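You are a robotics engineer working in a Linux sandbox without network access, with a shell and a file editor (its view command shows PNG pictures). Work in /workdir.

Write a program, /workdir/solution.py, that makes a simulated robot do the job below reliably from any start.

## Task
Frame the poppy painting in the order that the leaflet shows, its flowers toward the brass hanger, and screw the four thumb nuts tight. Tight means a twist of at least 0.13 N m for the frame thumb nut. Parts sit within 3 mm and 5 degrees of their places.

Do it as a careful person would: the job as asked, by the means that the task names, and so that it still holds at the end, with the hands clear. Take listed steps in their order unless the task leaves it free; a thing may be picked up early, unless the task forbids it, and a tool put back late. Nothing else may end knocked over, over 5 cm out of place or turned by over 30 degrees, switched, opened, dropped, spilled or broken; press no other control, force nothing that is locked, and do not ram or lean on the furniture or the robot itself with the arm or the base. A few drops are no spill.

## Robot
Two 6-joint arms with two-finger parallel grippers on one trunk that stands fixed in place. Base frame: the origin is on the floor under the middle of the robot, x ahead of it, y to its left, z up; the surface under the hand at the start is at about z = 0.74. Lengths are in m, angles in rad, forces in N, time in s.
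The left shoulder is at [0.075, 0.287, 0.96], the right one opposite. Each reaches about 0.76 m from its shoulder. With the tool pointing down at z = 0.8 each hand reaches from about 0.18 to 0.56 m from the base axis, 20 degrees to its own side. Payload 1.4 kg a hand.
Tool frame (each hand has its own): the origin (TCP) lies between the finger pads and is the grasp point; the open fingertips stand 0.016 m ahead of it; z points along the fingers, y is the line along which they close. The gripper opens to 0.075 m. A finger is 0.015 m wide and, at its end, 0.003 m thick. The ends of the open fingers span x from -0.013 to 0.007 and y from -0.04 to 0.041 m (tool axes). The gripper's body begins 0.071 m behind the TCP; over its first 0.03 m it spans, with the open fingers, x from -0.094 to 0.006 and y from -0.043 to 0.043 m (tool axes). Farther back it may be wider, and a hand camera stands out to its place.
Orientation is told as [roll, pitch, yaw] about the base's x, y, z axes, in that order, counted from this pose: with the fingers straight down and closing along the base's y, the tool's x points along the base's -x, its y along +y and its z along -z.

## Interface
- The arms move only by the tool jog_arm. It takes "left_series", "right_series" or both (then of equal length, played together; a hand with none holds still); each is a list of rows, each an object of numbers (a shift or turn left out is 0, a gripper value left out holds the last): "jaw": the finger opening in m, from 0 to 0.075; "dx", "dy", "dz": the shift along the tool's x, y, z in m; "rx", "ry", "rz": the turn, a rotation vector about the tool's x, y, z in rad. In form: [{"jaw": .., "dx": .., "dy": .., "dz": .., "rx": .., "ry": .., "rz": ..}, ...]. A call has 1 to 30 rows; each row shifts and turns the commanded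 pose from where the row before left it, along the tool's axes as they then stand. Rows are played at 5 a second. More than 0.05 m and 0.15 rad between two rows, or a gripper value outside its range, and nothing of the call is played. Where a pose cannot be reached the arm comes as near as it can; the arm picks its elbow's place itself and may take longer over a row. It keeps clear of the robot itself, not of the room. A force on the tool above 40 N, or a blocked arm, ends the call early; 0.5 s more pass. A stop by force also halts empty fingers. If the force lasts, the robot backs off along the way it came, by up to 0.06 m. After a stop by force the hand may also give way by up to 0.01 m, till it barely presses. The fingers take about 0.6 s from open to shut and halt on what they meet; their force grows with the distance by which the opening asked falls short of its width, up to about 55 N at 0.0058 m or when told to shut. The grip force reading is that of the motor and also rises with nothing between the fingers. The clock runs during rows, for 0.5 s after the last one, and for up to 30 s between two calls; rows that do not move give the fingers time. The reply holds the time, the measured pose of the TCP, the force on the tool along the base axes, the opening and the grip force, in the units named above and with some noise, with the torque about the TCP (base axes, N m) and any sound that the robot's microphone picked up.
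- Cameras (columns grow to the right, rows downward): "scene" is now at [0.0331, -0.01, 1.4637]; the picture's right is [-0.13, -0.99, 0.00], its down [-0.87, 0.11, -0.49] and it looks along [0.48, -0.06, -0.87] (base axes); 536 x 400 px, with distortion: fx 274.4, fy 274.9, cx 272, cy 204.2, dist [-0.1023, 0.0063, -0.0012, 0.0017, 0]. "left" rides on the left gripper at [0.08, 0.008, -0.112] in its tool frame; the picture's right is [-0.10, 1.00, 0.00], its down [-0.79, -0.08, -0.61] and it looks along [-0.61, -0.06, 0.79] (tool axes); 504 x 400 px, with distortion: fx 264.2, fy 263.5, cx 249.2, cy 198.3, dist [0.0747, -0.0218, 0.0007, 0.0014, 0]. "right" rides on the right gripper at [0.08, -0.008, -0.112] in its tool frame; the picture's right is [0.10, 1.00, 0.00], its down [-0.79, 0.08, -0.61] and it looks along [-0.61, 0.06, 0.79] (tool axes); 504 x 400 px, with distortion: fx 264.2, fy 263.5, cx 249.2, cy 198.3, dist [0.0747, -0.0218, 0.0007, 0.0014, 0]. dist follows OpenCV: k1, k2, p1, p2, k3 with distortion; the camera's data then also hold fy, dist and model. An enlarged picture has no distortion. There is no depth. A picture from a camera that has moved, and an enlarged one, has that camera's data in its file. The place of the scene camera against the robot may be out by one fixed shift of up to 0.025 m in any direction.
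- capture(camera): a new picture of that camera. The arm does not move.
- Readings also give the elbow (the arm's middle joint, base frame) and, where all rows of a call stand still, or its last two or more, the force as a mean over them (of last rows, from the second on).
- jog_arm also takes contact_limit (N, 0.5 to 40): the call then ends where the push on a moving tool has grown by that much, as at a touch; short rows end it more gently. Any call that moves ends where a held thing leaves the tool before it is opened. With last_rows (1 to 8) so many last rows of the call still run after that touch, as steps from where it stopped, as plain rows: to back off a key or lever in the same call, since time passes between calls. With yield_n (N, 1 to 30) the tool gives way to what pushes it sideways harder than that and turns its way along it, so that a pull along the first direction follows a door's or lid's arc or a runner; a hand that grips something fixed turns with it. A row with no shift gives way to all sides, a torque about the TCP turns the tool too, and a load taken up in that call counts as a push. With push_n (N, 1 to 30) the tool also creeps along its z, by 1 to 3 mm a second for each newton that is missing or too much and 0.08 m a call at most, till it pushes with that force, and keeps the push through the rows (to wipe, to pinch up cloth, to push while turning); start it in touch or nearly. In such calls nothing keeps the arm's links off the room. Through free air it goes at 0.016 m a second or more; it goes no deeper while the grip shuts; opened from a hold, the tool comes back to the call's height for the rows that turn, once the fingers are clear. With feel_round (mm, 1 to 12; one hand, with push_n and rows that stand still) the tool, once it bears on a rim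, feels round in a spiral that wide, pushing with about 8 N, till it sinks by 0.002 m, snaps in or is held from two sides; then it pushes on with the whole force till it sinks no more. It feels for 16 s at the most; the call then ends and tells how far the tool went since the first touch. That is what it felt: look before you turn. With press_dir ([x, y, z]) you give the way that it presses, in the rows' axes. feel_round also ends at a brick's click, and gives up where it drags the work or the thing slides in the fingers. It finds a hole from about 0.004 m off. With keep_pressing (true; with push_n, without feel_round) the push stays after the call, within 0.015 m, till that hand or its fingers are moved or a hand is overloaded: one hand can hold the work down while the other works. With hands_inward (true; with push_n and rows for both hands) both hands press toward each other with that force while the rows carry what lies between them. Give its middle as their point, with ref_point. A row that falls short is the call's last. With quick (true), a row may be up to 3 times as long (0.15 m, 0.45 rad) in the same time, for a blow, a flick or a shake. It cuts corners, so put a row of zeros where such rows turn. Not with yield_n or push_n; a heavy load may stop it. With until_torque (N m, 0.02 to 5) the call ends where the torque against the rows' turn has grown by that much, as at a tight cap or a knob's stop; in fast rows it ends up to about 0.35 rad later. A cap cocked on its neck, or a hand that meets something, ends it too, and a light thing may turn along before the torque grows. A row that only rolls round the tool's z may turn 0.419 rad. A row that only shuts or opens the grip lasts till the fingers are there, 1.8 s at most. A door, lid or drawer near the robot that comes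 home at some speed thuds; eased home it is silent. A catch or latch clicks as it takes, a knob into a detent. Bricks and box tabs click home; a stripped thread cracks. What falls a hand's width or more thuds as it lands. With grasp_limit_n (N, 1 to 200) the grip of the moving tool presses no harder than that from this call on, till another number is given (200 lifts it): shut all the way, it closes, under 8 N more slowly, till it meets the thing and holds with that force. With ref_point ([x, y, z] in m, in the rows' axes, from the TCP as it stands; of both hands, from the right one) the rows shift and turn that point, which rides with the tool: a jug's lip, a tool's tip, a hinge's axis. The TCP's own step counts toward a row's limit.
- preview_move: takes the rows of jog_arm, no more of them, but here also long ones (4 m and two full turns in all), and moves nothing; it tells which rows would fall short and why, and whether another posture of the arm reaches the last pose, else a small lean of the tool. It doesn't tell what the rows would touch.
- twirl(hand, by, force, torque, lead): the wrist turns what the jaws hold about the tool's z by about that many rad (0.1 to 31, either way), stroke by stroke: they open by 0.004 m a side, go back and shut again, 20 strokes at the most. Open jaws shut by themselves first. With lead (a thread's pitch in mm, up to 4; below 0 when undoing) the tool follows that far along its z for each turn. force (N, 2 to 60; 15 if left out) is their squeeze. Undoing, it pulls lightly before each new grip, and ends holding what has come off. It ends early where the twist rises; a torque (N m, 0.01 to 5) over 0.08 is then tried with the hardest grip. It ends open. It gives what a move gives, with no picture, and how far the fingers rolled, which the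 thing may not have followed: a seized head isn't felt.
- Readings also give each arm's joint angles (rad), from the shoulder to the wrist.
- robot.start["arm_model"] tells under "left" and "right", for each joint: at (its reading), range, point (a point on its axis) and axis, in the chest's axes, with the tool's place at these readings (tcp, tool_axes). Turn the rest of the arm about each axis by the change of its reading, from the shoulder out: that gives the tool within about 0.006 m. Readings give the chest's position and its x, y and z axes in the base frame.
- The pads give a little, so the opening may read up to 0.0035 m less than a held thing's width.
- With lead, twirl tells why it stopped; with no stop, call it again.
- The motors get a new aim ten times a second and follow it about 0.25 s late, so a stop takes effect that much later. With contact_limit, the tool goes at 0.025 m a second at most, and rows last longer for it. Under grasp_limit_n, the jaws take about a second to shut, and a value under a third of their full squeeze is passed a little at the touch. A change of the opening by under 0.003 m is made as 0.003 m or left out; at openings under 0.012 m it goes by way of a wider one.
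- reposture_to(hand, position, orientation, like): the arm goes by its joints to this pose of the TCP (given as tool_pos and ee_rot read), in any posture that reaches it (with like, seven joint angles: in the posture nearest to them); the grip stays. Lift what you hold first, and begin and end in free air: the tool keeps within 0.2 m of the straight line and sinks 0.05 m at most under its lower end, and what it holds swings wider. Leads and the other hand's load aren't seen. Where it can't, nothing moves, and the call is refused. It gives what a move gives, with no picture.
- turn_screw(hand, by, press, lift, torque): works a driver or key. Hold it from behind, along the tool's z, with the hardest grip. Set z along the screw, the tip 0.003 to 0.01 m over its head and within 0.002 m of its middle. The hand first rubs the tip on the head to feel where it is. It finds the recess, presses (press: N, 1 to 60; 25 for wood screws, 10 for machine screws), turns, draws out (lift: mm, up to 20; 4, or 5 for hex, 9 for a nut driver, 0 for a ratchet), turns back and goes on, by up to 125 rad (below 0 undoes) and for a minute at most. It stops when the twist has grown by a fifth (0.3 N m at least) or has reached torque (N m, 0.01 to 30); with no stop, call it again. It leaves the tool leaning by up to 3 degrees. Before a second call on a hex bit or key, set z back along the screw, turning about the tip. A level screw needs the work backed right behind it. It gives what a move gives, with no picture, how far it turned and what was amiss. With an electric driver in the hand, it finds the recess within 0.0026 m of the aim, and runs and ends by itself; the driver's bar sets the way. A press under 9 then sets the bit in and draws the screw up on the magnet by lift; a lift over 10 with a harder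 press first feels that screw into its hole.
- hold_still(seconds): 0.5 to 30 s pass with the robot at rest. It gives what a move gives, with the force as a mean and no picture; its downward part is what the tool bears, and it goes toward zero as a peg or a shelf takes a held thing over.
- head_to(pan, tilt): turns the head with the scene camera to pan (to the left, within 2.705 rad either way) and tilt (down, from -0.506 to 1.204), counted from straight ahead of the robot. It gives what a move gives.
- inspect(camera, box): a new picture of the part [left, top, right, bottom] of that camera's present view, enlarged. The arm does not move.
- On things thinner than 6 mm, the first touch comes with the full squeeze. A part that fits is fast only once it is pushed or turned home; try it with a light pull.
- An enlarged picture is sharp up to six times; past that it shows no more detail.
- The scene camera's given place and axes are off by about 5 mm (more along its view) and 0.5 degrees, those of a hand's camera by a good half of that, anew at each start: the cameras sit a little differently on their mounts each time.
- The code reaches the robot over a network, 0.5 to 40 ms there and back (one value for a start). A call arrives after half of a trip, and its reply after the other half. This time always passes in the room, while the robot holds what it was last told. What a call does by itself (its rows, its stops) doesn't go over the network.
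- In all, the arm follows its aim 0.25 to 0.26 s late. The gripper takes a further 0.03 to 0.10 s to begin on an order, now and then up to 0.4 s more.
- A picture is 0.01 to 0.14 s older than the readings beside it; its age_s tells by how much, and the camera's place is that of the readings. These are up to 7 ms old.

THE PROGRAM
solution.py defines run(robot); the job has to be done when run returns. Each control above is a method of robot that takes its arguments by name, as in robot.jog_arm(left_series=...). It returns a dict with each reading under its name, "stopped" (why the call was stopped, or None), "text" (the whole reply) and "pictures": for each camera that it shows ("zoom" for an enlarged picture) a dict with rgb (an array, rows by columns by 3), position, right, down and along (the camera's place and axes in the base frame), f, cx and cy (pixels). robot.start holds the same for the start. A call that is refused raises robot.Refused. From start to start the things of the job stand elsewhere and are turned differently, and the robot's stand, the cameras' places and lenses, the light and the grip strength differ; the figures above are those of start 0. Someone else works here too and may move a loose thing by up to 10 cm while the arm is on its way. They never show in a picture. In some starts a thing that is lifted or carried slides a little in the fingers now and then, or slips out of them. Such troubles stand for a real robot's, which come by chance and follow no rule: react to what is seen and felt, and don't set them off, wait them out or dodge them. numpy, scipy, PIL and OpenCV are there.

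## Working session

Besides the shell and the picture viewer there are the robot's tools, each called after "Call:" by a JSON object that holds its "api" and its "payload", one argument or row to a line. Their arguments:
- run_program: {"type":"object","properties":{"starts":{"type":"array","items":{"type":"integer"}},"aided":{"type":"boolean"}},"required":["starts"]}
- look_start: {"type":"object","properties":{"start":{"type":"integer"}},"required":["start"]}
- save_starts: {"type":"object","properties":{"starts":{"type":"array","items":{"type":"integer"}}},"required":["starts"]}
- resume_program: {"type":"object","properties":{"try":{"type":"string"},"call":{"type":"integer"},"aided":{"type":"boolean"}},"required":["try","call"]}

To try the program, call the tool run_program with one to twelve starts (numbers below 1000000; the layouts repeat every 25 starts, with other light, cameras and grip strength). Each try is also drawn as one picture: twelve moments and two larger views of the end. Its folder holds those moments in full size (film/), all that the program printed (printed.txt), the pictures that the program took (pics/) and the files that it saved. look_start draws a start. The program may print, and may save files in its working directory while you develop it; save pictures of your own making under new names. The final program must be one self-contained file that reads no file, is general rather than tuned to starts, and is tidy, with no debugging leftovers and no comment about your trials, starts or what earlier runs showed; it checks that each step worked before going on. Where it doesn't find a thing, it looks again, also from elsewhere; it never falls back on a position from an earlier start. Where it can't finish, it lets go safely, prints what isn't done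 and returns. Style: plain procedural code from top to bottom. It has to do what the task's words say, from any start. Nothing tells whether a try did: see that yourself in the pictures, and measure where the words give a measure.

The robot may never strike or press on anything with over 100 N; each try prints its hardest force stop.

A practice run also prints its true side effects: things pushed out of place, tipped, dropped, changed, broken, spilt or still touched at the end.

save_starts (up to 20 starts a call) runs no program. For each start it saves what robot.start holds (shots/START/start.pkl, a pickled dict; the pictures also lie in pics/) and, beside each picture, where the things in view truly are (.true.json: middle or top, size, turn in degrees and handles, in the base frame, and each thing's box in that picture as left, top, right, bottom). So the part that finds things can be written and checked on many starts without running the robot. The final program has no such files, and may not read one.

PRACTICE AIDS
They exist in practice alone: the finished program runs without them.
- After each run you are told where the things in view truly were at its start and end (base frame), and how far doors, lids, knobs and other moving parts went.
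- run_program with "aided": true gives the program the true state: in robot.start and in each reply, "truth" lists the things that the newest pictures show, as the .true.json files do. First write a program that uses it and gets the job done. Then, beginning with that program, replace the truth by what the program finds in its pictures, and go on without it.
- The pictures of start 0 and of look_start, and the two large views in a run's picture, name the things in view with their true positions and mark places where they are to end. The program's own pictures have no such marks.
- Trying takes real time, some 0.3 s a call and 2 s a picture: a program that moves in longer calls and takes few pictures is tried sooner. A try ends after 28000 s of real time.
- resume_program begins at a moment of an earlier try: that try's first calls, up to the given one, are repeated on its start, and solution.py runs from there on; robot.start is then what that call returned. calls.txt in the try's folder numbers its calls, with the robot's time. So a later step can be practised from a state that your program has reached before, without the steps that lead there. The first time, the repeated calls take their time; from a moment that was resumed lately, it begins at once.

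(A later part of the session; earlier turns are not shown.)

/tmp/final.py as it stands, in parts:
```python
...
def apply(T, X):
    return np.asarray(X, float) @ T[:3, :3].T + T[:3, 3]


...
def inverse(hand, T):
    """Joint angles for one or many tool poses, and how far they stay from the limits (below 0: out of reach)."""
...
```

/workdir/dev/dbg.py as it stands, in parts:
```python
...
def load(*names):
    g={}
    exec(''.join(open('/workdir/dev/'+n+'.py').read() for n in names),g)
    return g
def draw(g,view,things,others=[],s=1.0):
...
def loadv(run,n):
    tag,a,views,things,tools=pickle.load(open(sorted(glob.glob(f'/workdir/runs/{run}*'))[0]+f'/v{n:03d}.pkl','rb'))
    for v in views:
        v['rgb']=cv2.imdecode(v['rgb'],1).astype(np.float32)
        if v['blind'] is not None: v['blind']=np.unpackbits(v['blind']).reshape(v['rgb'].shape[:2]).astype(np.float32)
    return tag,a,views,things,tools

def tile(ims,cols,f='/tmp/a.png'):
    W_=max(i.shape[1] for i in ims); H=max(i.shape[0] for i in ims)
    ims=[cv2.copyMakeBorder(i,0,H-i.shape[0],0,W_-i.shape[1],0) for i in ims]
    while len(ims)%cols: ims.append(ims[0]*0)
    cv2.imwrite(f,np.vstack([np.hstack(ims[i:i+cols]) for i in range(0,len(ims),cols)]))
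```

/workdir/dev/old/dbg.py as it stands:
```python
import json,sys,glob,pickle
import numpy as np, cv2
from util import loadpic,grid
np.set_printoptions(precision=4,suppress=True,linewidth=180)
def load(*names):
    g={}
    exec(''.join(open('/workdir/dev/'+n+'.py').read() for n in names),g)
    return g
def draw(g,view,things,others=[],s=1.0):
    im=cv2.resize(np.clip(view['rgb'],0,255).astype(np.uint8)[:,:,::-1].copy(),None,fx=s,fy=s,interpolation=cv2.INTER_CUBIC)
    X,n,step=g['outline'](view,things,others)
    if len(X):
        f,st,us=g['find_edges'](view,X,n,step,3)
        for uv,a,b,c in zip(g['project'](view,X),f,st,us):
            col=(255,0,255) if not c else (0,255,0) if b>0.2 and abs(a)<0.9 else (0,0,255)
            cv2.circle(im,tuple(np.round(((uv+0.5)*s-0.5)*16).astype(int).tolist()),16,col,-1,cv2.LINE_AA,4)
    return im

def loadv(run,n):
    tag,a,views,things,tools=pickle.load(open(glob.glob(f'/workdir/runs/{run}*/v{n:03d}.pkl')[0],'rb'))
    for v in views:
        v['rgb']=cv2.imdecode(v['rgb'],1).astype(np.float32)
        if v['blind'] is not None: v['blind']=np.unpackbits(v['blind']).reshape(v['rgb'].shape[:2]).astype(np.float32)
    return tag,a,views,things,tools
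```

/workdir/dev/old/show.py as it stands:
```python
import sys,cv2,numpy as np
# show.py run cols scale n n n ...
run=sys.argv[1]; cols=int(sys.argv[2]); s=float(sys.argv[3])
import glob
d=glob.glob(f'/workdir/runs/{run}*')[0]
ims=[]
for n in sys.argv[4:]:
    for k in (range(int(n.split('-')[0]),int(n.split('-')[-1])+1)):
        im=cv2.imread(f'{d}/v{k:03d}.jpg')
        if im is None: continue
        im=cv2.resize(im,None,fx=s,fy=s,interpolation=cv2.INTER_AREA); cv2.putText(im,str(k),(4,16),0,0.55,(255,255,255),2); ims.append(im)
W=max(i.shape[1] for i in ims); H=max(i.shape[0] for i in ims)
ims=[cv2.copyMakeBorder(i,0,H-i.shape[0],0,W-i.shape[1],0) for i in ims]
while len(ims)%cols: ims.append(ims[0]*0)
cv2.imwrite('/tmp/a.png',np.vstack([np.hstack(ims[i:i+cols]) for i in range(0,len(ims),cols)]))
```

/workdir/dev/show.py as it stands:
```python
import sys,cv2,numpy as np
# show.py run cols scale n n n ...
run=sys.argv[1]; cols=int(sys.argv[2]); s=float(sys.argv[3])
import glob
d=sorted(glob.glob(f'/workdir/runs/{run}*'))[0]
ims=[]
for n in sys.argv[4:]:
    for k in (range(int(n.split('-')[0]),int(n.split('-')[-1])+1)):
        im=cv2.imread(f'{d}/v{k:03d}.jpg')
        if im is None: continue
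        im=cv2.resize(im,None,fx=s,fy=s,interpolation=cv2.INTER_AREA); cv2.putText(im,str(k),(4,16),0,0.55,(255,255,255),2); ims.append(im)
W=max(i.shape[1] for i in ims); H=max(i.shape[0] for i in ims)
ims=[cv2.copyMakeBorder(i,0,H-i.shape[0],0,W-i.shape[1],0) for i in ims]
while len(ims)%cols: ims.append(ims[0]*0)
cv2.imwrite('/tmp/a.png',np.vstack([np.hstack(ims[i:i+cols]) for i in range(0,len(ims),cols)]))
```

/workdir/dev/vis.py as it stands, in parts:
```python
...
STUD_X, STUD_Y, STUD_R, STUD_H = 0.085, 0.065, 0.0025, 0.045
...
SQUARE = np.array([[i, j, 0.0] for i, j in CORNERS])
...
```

```bash
cd /workdir/runs; sed -n 495,533p 040_start107/trail.txt | cut -c1-180; cd ../dev; python3 show.py 040_start107 4 0.7 262-270 274 280 285
```

```text
[420 706s 1090r] TRUE nut [0.503, -0.097, 0.782] yaw 13.0 tilt 0 [0.775, 0.788] back [570. -14.] 14.0 
[421 708s 1091r] MARK nut0_tight call 421 
[421 708s 1091r] travel right [ 190. -470. 1000.] lift=0.0 room=0.002 margin=0.3007
[431 717s 1099r] spot back [570.99 -13.93] 12.0 score=0.662
[431 717s 1100r] refit back [  -2.15   -2.6     0.      0.     -0.   -112.6 ] share=0.7887 count=210 pic=255
[431 717s 1101r] spot nut [ 746. -304.] score=0.8086
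[431 717s 1101r] refit nut 1 [ 0.33 -0.28  0.    0.    0.   -0.  ] share=0.7692 count=20 pic=256
[431 717s 1101r] spot nut [ 558. -420.] score=0.79
[431 717s 1101r] refit nut 2 [ 0.59 -0.53  0.    0.    0.   -0.  ] share=0.7857 count=22 pic=257
[431 717s 1101r] spot nut [ 318. -286.] score=0.7018
[431 717s 1101r] refit nut 3 [-0.14 -1.01 -0.    0.   -0.   -0.  ] share=0.8571 count=24 pic=258
[431 717s 1101r] SURVEY []  pic=259
[431 717s 1101r] NUT nut 3 [ 317.86 -287.01  740.  ] (np.float64(0.8107897877268828), np.float64(0.48665032645619805), 0.26) 
[431 717s 1101r] travel right [ 314.19 -288.96  825.58] lift=0.045 room=0.002 margin=0.6197
[433 724s 1105r] nut seen [ 4.04  0.36 -1.42] clarity=0.9833 pic=260
[435 726s 1106r] nut seen [ 2.02  0.28 -0.26] clarity=0.9972 pic=261
[437 727s 1107r] nut seen [ 0.84  0.49 -0.24] clarity=1.0 pic=262
[438 728s 1108r] straddle [ 1.69  1.66  1.18  2.57 -6.35 11.79] 
[439 730s 1110r] jaw 0.02 0.022 21.3 
[440 732s 1112r] MARK nut1_held call 440 
[440 732s 1112r] travel right [498.84  29.33 830.05] lift=0.0 room=0.002 margin=-0.0349
[442 737s 1118r] locate right share=0.8952 count=96 off=[-4.27  0.75 -1.84  1.15  6.69  6.85] pic=263
[442 737s 1118r] locate right share=0.8762 count=96 off=[-4.06  1.12 -2.28  0.25  4.85  4.28] pic=264
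[442 737s 1118r] refit back [ 0.    0.   -0.    0.   -0.   -0.76] share=0.8857 count=97 pic=265
[442 737s 1118r] locate right share=0.8952 count=97 off=[-0.11 -0.17  0.27  0.49  1.12  0.91] pic=266
[443 737s 1119r] nut seen [ 3.12  3.21 -3.64] clarity=0.9306 pic=267
[443 737s 1119r] nut in hand [0.13 0.48 0.  ] 
[447 742s 1126r] down -0.09645518505518869 
[448 743s 1129r] down 0.47868861421440645 
[448 743s 1129r] touch -1.6776925381927834 3.920964978275099 
[450 744s 1132r] nut seen [ 2.81  2.5  -2.67] clarity=0.9083 pic=268
[450 744s 1132r] nut in hand [0.75 0.64 0.  ] 
[452 747s 1135r] pin [ 5.5 -4.9  0. ] score=0.5044 pic=269
[454 750s 1139r] pin [-8.9  8.9  0. ] score=0.2947 pic=270
[456 753s 1143r] pin [-8.9  8.9  0. ] score=0.3298 pic=271
[458 756s 1146r] pin [-8.9  8.9  0. ] score=0.2247 pic=272
[460 759s 1150r] pin [-8.9  8.9  0. ] score=0.2835 pic=273
[460 759s 1150r] over stud [-0.24  0.04 -0.5   1.5  -0.44  0.65] 
[461 761s 1153r] ON STUD 0.0004 -3.7317781916261157 [ 0.64  0.62 -4.78] 
```

View /tmp/a.png

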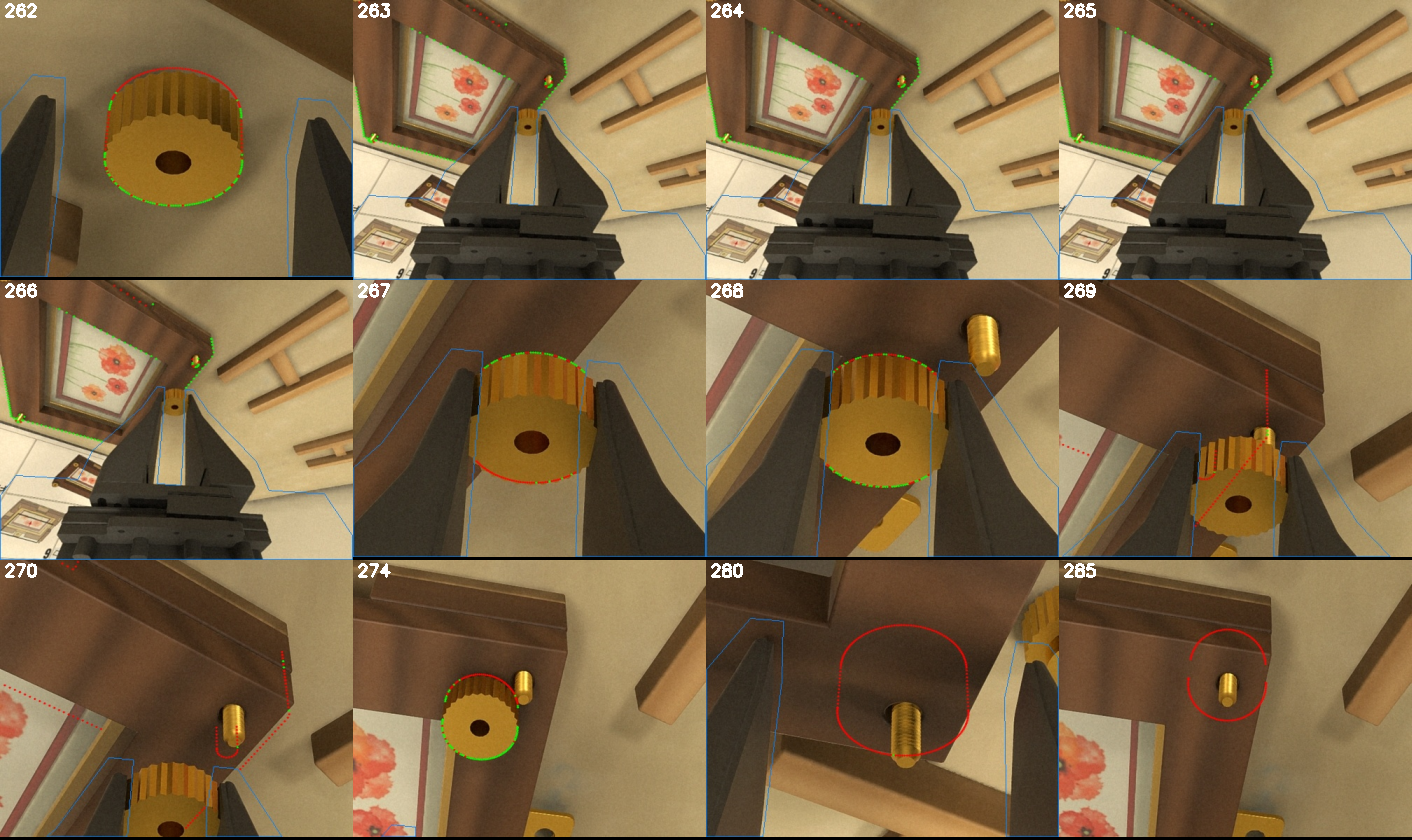

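```bash
cd /workdir/dev; cat > t40.py <<'E'
from dbg import *
g=load('geo','kin','vis'); globals().update(g)
run='040_start107'
tag,a,views,things,tools=loadv(run,266); back=things[0]
ims=[]
for n in (266,267,268,269,270):
    tag,a,views,th,tools=loadv(run,n); v=views[0]
    ims.append(draw(g,v,back)); T=tools['right'][0]; print(n,T[:3,3]*1000,inverse('right',T))
print(apply(back[0]['T'],SQUARE*[STUD_X,STUD_Y,0])*1000)
tile(ims,3)
E
python3 t40.py; sed -n '/^44[2-9]\|^45[0-2]/p' ../runs/040_start107/calls.txt | cut -c1-200; cd ../runs; for r in 040_*; do grep -E "\] (touch|ON STUD|TRUE nut|pin )" $r/trail.txt | python3 -c "
import sys,re
s='';prev='';first=False
for l in sys.stdin:
    l=l.split('] ',1)[1].strip()
    if l.startswith('touch'): s+=' T %.1f sf %.1f'%tuple(map(float,l.split()[1:3])); first=True
    elif l.startswith('pin'):
        if first: s+=' pin'+re.search(r'\[.*?\]',l)[0].replace('  ',' ')[:-5]+']'+l.split('score=')[1][:4]; first=False
    elif l.startswith('ON'): s+=' | a=%.1f h=%.1f'%(float(l.split()[2])*1000,float(l.split()[3]))
    elif prev.startswith('ON'):
        z=re.search(r'\[(.*?)\]',l)[1].split(',')[2]; s+=' z='+z.strip()
    elif s: print('$r'[-3:],s); s=''
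    prev=l
"; done
```

```text
266 [491.1195  23.9563 824.1635] (array([ 0.6458,  1.301 ,  0.3602,  1.2362,  1.5695, -0.0212]), np.float64(0.009292793119962672))
267 [491.0133  23.784  824.4334] (array([ 0.6453,  1.301 ,  0.3592,  1.2379,  1.5682, -0.0223]), np.float64(0.009131067855744357))
268 [488.6872  21.5088 804.7173] (array([ 0.6451,  1.3979,  0.2402,  1.2945,  1.5709, -0.0192]), np.float64(-0.004824539791791205))
269 [464.2067  21.7379 806.4005] (array([0.671 , 1.108 , 0.8116, 1.0014, 1.5681, 0.005 ]), np.float64(0.20919825535231806))
270 [467.969   23.5958 817.0811] (array([ 0.6728,  1.0718,  0.8409,  0.9741,  1.5776, -0.0004]), np.float64(0.23103667693894214))
[[638.6002  69.2878 739.9999]
 [473.5143  28.7089 739.9999]
 [504.5452 -97.5333 739.9999]
 [669.6311 -56.9544 739.9999]]
442 736.6 s capture
443 737.4 s inspect
444 738.6 s jog_arm
445 739.5 s jog_arm
446 741.1 s jog_arm
447 742.0 s jog_arm
448 743.0 s jog_arm
449 744.3 s jog_arm
450 744.3 s inspect
451 746.9 s jog_arm
452 746.9 s inspect
101  T -0.5 sf 4.8 pin[0.8 1.1]0.89 | a=0.4 h=-5.4 z=0.787
101  T -1.2 sf 4.2 pin[-0.3 0.8]0.88 | a=0.4 h=-5.1 z=0.787
101  T -1.4 sf 4.0 pin[0.5 1.]0.87 | a=0.4 h=-4.8 z=0.787
101  T -0.6 sf 4.7 pin[0.6 0.3]0.62 | a=0.4 h=-3.4 z=0.787
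105  T -0.8 sf 4.4 pin[-0.6 0.9]0.89 | a=0.4 h=-5.4 z=0.787
105  T -0.8 sf 4.4 pin[ 0.6 -0.2]0.87 | a=0.4 h=-5.1 z=0.787
105  T -1.1 sf 4.2 pin[0.8 1.2]0.88 | a=0.4 h=-5.4 z=0.787
105  T -0.1 sf 5.0 pin[ 0.4 -0.1]0.88 | a=0.4 h=-4.7 z=0.787
106  T -1.3 sf 4.1 pin[1.6 0.2]0.89 | a=0.4 h=-4.9 z=0.787
106  T 0.4 sf 8.0 pin[ 1.2 -0.4]0.89 | a=0.4 h=-5.9 z=0.787
106  T -0.8 sf 4.5 pin[ 1.6 -0.4]0.90 | a=0.4 h=-5.2 z=0.787
106  T -0.8 sf 4.5 pin[1.2 1.5]0.88 | a=0.4 h=-5.4 z=0.787
107  T -1.0 sf 4.5 pin[2.7 2.4]0.89 | a=0.4 h=-3.1 z=0.787
112  T 4.6 sf 9.2 pin[-2.6 -1.1]0.88 | a=0.4 h=-6.2 z=0.787
112  T -0.6 sf 7.3 pin[0.9 1.6]0.89 | a=0.4 h=0.2 z=0.792 | a=1.6 h=-6.0 z=0.787
112  T 1.0 sf 6.0 pin[-1.2 0.3]0.88 | a=0.4 h=-6.1 z=0.787
112  T -1.6 sf 6.5 pin[-0.7 0.2]0.86 | a=0.4 h=0.1 z=0.792 | a=1.6 h=-5.6 z=0.787
113  T -1.6 sf 6.4 pin[1.6 0.7]0.89 | a=0.4 h=-5.6 z=0.787
113  T -2.6 sf 5.5 pin[0.9 0.4]0.84 | a=0.4 h=-4.9 z=0.787
113  T -0.7 sf 4.6 pin[-2.9 -1.5]0.48 | a=0.4 h=-5.3 z=0.787
113  T -1.8 sf 3.6 pin[ 0.6 -0.9]0.59 | a=0.4 h=-5.2 z=0.787
114  T -0.9 sf 4.5 pin[1.5 0.3]0.88 | a=0.4 h=-4.9 z=0.787
114  T 0.1 sf 7.8 pin[-1.1 -0.9]0.72 | a=0.4 h=-6.0 z=0.787
114  T -1.6 sf 3.9 pin[ 1.9 -0.4]0.79 | a=0.4 h=-4.9 z=0.787
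114  T 0.1 sf 5.3 pin[ 0.9 -0.1]0.86 | a=0.4 h=-5.2 z=0.787
115  T -0.6 sf 4.8 pin[0.2 1.9]0.87 | a=0.4 h=0.1 z=0.792 | a=1.6 h=-5.1 z=0.787
115  T 0.2 sf 5.5 pin[0.9 0.8]0.89 | a=0.4 h=-5.8 z=0.787
115  T 1.1 sf 6.6 pin[-0.9 -0.2]0.88 | a=0.4 h=-7.0 z=0.787
115  T -1.8 sf 3.7 pin[0.6 2.1]0.89 | a=0.4 h=-5.6 z=0.787
116  T -0.4 sf 4.8 pin[0.4 1.2]0.89 | a=0.4 h=-5.7 z=0.787
116  T 0.0 sf 5.2 pin[-0.4 0. ]0.87 | a=0.4 h=-5.6 z=0.787
116  T -0.0 sf 5.1 pin[0.1 0.1]0.87 | a=0.4 h=-5.3 z=0.787
117  T -0.7 sf 7.2 pin[0.5 0.7]0.86 | a=0.4 h=-5.6 z=0.787
117  T -1.8 sf 4.2 pin[ 7.7 -4.3]0.48 | a=0.4 h=-5.6 z=0.792 T -0.8 sf 4.5 pin[-6.6 8.9]0.45 | a=0.4 h=-6.7 z=0.789
117  T -0.6 sf 4.7 pin[-0.6 1.5]0.88 | a=0.4 h=-2.7 z=0.787 T 3.0 sf 7.7 pin[-2.2 -4.1]0.88 | a=1.6 h=-6.0 z=0.787
117  T -2.2 sf 4.0 pin[0.7 1.9]0.88 | a=0.4 h=-4.8 z=0.787
118  T -0.2 sf 5.0 pin[0.3 0.6]0.90 | a=0.4 h=-5.5 z=0.787
118  T -0.6 sf 4.7 pin[-0.6 -0.2]0.72 | a=0.4 h=0.7 z=0.792 | a=1.6 h=0.7 z=0.792 | a=-0.8 h=0.6 z=0.792 | a=0.4 h=-5.5 z=0.787
118  T -1.9 sf 3.7 pin[-3.5 -0.6]0.48 | a=0.4 h=1.2 z=0.792 | a=1.6 h=1.3 z=0.792 | a=-0.8 h=0.8 z=0.792 | a=0.4 h=-4.8 z=0.787
118  T -1.8 sf 3.7 pin[-1.7 -2.6]0.50 | a=0.4 h=-4.7 z=0.787
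```

View /tmp/a.png

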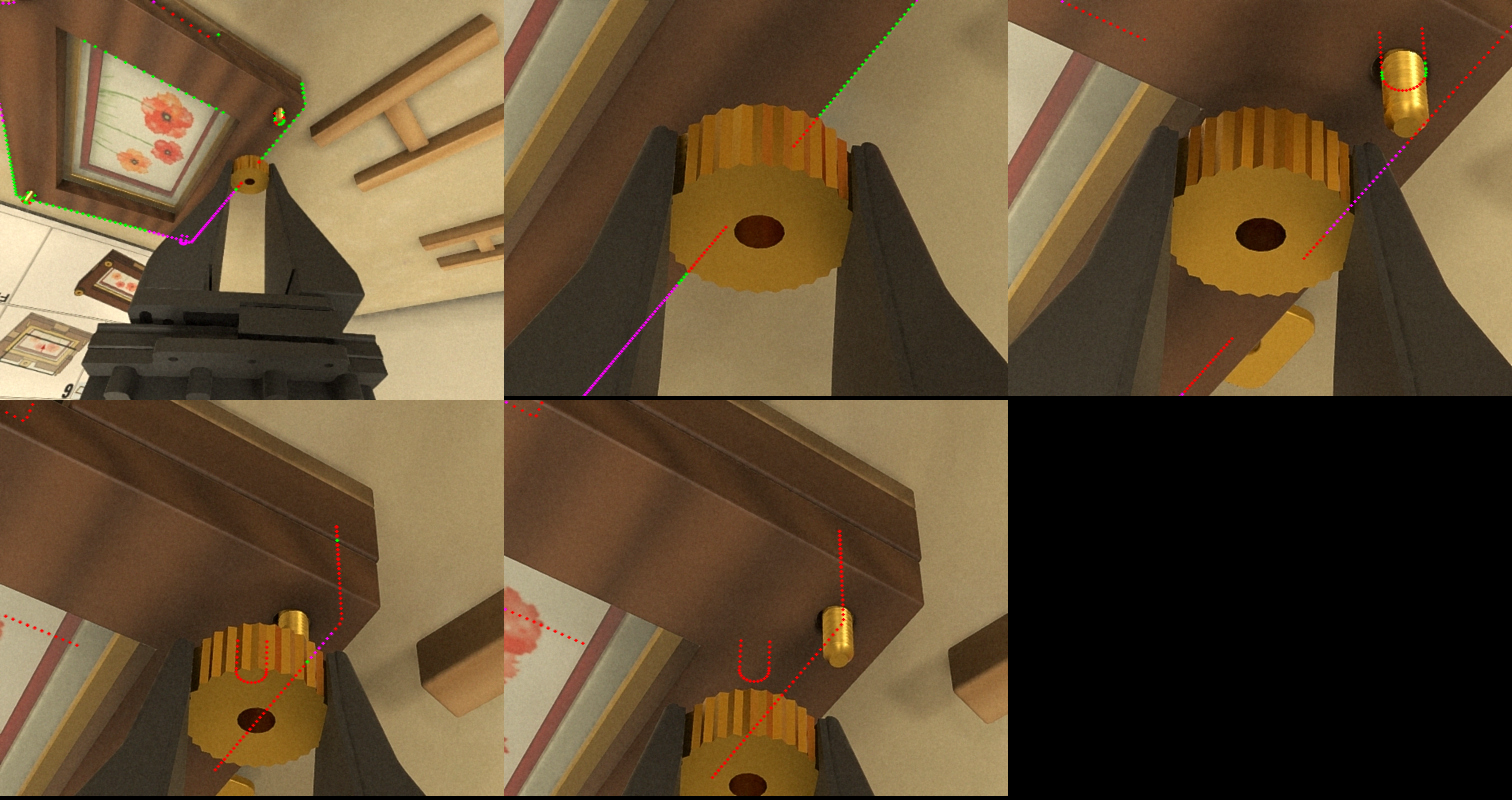

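```bash
cd /workdir/dev; ls; wc -l geo.py kin.py vis.py ctl.py plan.py act.py find.py shove.py lay.py nut.py main.py trail.py; cat geo.py kin.py
```

```text
act.py
aided.py
bak
chk.py
ctl.py
dbg.py
draw.py
e40.py
e41.py
ed.py
exp1.py
exp10.py
exp11.py
exp12.py
exp13.py
exp14.py
exp15.py
exp16.py
exp17.py
exp18.py
exp19.py
exp2.py
exp20.py
exp21.py
exp22.py
exp23.py
exp24.py
exp25.py
exp3.py
exp4.py
exp5.py
exp6.py
exp7.py
exp8.py
exp9.py
find.py
geo.py
head.txt
kin.py
lay.py
layouts.py
lib0.py
main.py
mk.sh
nut.py
old
p1.py
p10.py
p11.py
p12.py
p2.py
p3.py
p4.py
p5.py
p6.py
p7.py
p8.py
p9.py
plan.py
res.py
res.sh
shove.py
show.py
strip.py
t1.py
t10.py
t11.py
t12.py
t13.py
t14.py
t15.py
t16.py
t17.py
t18.py
t19.py
t2.py
t20.py
t21.py
t3.py
t30.py
t31.py
t4.py
t40.py
t5.py
t6.py
t7.py
t8.py
t9.py
trail.py
util.py
vis.py
    84 geo.py
    75 kin.py
   388 vis.py
   339 ctl.py
   212 plan.py
   203 act.py
   278 find.py
    77 shove.py
   343 lay.py
   311 nut.py
    82 main.py
    73 trail.py
  2465 total
import functools
import itertools
from types import SimpleNamespace

import cv2
import numpy as np
from scipy import sparse
from scipy.optimize import least_squares
from scipy.sparse.csgraph import dijkstra
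from scipy.spatial.transform import Rotation

# ---------------------------------------------------------------- geometry

UP = np.array([0.0, 0.0, 1.0])
DOWN = np.diag([-1.0, 1.0, -1.0])
TABLE = 0.74
norm = np.linalg.norm


def turn(vector):
    return Rotation.from_rotvec(np.array(vector, float)).as_matrix()


def turn_of(R):
    return Rotation.from_matrix(R).as_rotvec()


def ry(a):
    return turn([0, a, 0])


def rz(a):
    return turn([0, 0, a])


def pose(p=(0, 0, 0), R=np.eye(3)):
    T = np.zeros(np.broadcast_shapes(np.shape(p)[:-1], np.shape(R)[:-2]) + (4, 4))
    T[..., :3, :3], T[..., :3, 3], T[..., 3, 3] = R, p, 1
    return T


def inv(T):
    return np.linalg.inv(T)


def apply(T, X):
    return np.asarray(X, float) @ T[:3, :3].T + T[:3, 3]


def apply_each(poses, X):
    return X @ np.swapaxes(poses[..., :3, :3], -1, -2) + poses[..., None, :3, 3]


def shifted(T, d):
    return pose(T[..., :3, 3] + d, T[..., :3, :3])


def about(point, R, d=0.0):
    """The motion that turns by R about a point and shifts by d."""
    point = np.asarray(point, float)
    return pose(point - R @ point + d, R)


def gap(A, B):
    """Shift and turn, in base axes, that lead from pose A to pose B."""
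    return np.r_[B[:3, 3] - A[:3, 3], turn_of(B[:3, :3] @ A[:3, :3].T)]


def blend(A, B, s):
    d = gap(A, B) * s
    return pose(A[:3, 3] + d[:3], turn(d[3:]) @ A[:3, :3])


def yaw_of(T):
    return np.arctan2(T[1, 0], T[0, 0])


def flat(x, y, z, yaw):
    return pose([x, y, z], rz(yaw))


def ramp(value, low, high):
    return np.clip((value - low) / (high - low), 0, 1).astype(np.float32)


# ---------------------------------------------------------------- the arms

SIDE = {'left': 1.0, 'right': -1.0}
LIMITS = np.array([[-2.583, 3.019], [-1.535, 2.059], [0.035, 3.054], [-1.535, 1.535], [0.035, 3.106], [-2.059, 2.059]])
UPPER, FORE, FORE_BEND = 0.264, np.hypot(0.06, 0.245), np.arctan2(0.06, 0.245)
WRIST_TO_TCP = np.array([0.044, 0.0, 0.1663])


def shoulder(hand):
    return np.array([0.06, 0.3 * SIDE[hand], 0.96])


def spin(axis, a):
    """Turns about one of the axes, for an angle or an array of angles."""
    i, j = (axis + 1) % 3, (axis + 2) % 3
    R = np.zeros(np.shape(a) + (3, 3))
    R[..., axis, axis] = 1
    R[..., i, i] = R[..., j, j] = np.cos(a)
    R[..., j, i] = np.sin(a)
    R[..., i, j] = -R[..., j, i]
    return R


def chain(hand, q):
    """The tool's pose, and a point and the axis of each joint, for one or many sets of joint angles."""
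    m, q = -SIDE[hand], np.moveaxis(q, -1, 0)
    R = spin(2, m * q[0])
    p = shoulder(hand) + 0.02 * R[..., 0]
    points, axes = [p - 0.02 * R[..., 0]], [m * R[..., 2]]
    for angle, link in zip(q[1:4], ([0, 0, UPPER], [-0.06, 0, 0.245], [0, 0, 0.074])):
        points.append(p)
        axes.append(R[..., 1])
        R = R @ spin(1, angle)
        p = p + R @ link
    axes.append(m * R[..., 0])
    R = R @ spin(0, m * (q[4] - np.pi / 2)) @ spin(2, m * q[5])
    return pose(p + R @ WRIST_TO_TCP, R), np.array(points + [p, p]), np.array(axes + [m * R[..., 2]])


def forward(hand, q):
    return chain(hand, q)[0]


def jacobian(hand, q):
    T, points, axes = chain(hand, q)
    return np.vstack([np.cross(axes, T[:3, 3] - points).T, axes.T])


def inverse(hand, T):
    """Joint angles for one or many tool poses, and how far they stay from the limits (below 0: out of reach)."""
    m = -SIDE[hand]
    x, y, z = np.moveaxis(T[..., :3, 3] - T[..., :3, :3] @ WRIST_TO_TCP - shoulder(hand), -1, 0)
    swing = np.arctan2(y, x)
    L = spin(2, -swing) @ T[..., :3, :3]
    side = np.arccos(np.clip(m * L[..., 1, 2], -1, 1))
    pitch = np.arctan2(L[..., 0, 2], L[..., 2, 2]) % (2 * np.pi)
    rest = spin(0, m * (np.pi / 2 - side)) @ spin(1, -pitch) @ L
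    u, w = np.hypot(x, y) - 0.02 - 0.074 * np.sin(pitch), z - 0.074 * np.cos(pitch)
    d = np.hypot(u, w)
    elbow = np.arccos(np.clip((d * d - UPPER ** 2 - FORE ** 2) / (2 * UPPER * FORE), -1, 1))
    lean = np.arctan2(u, w) - np.arctan2(FORE * np.sin(elbow), UPPER + FORE * np.cos(elbow))
    q = np.stack([m * swing, lean, elbow + FORE_BEND, pitch - lean - elbow - FORE_BEND, side,
                  m * np.arctan2(rest[..., 1, 0], rest[..., 0, 0])], -1)
    return q, np.minimum(np.minimum(q - LIMITS[:, 0], LIMITS[:, 1] - q).min(-1), 10 * (UPPER + FORE - d))


def tool_axes(heading, lean, roll=0.0):
    """Fingers that lean from straight down toward a heading; with no roll they close on a level line."""
    return spin(2, heading) @ spin(1, -lean) @ DOWN @ spin(2, roll)


def read_pose(reply, hand):
    return pose(reply[hand + '_tool_pos'], Rotation.from_euler('xyz', reply[hand + '_ee_rot']).as_matrix() @ DOWN)
```

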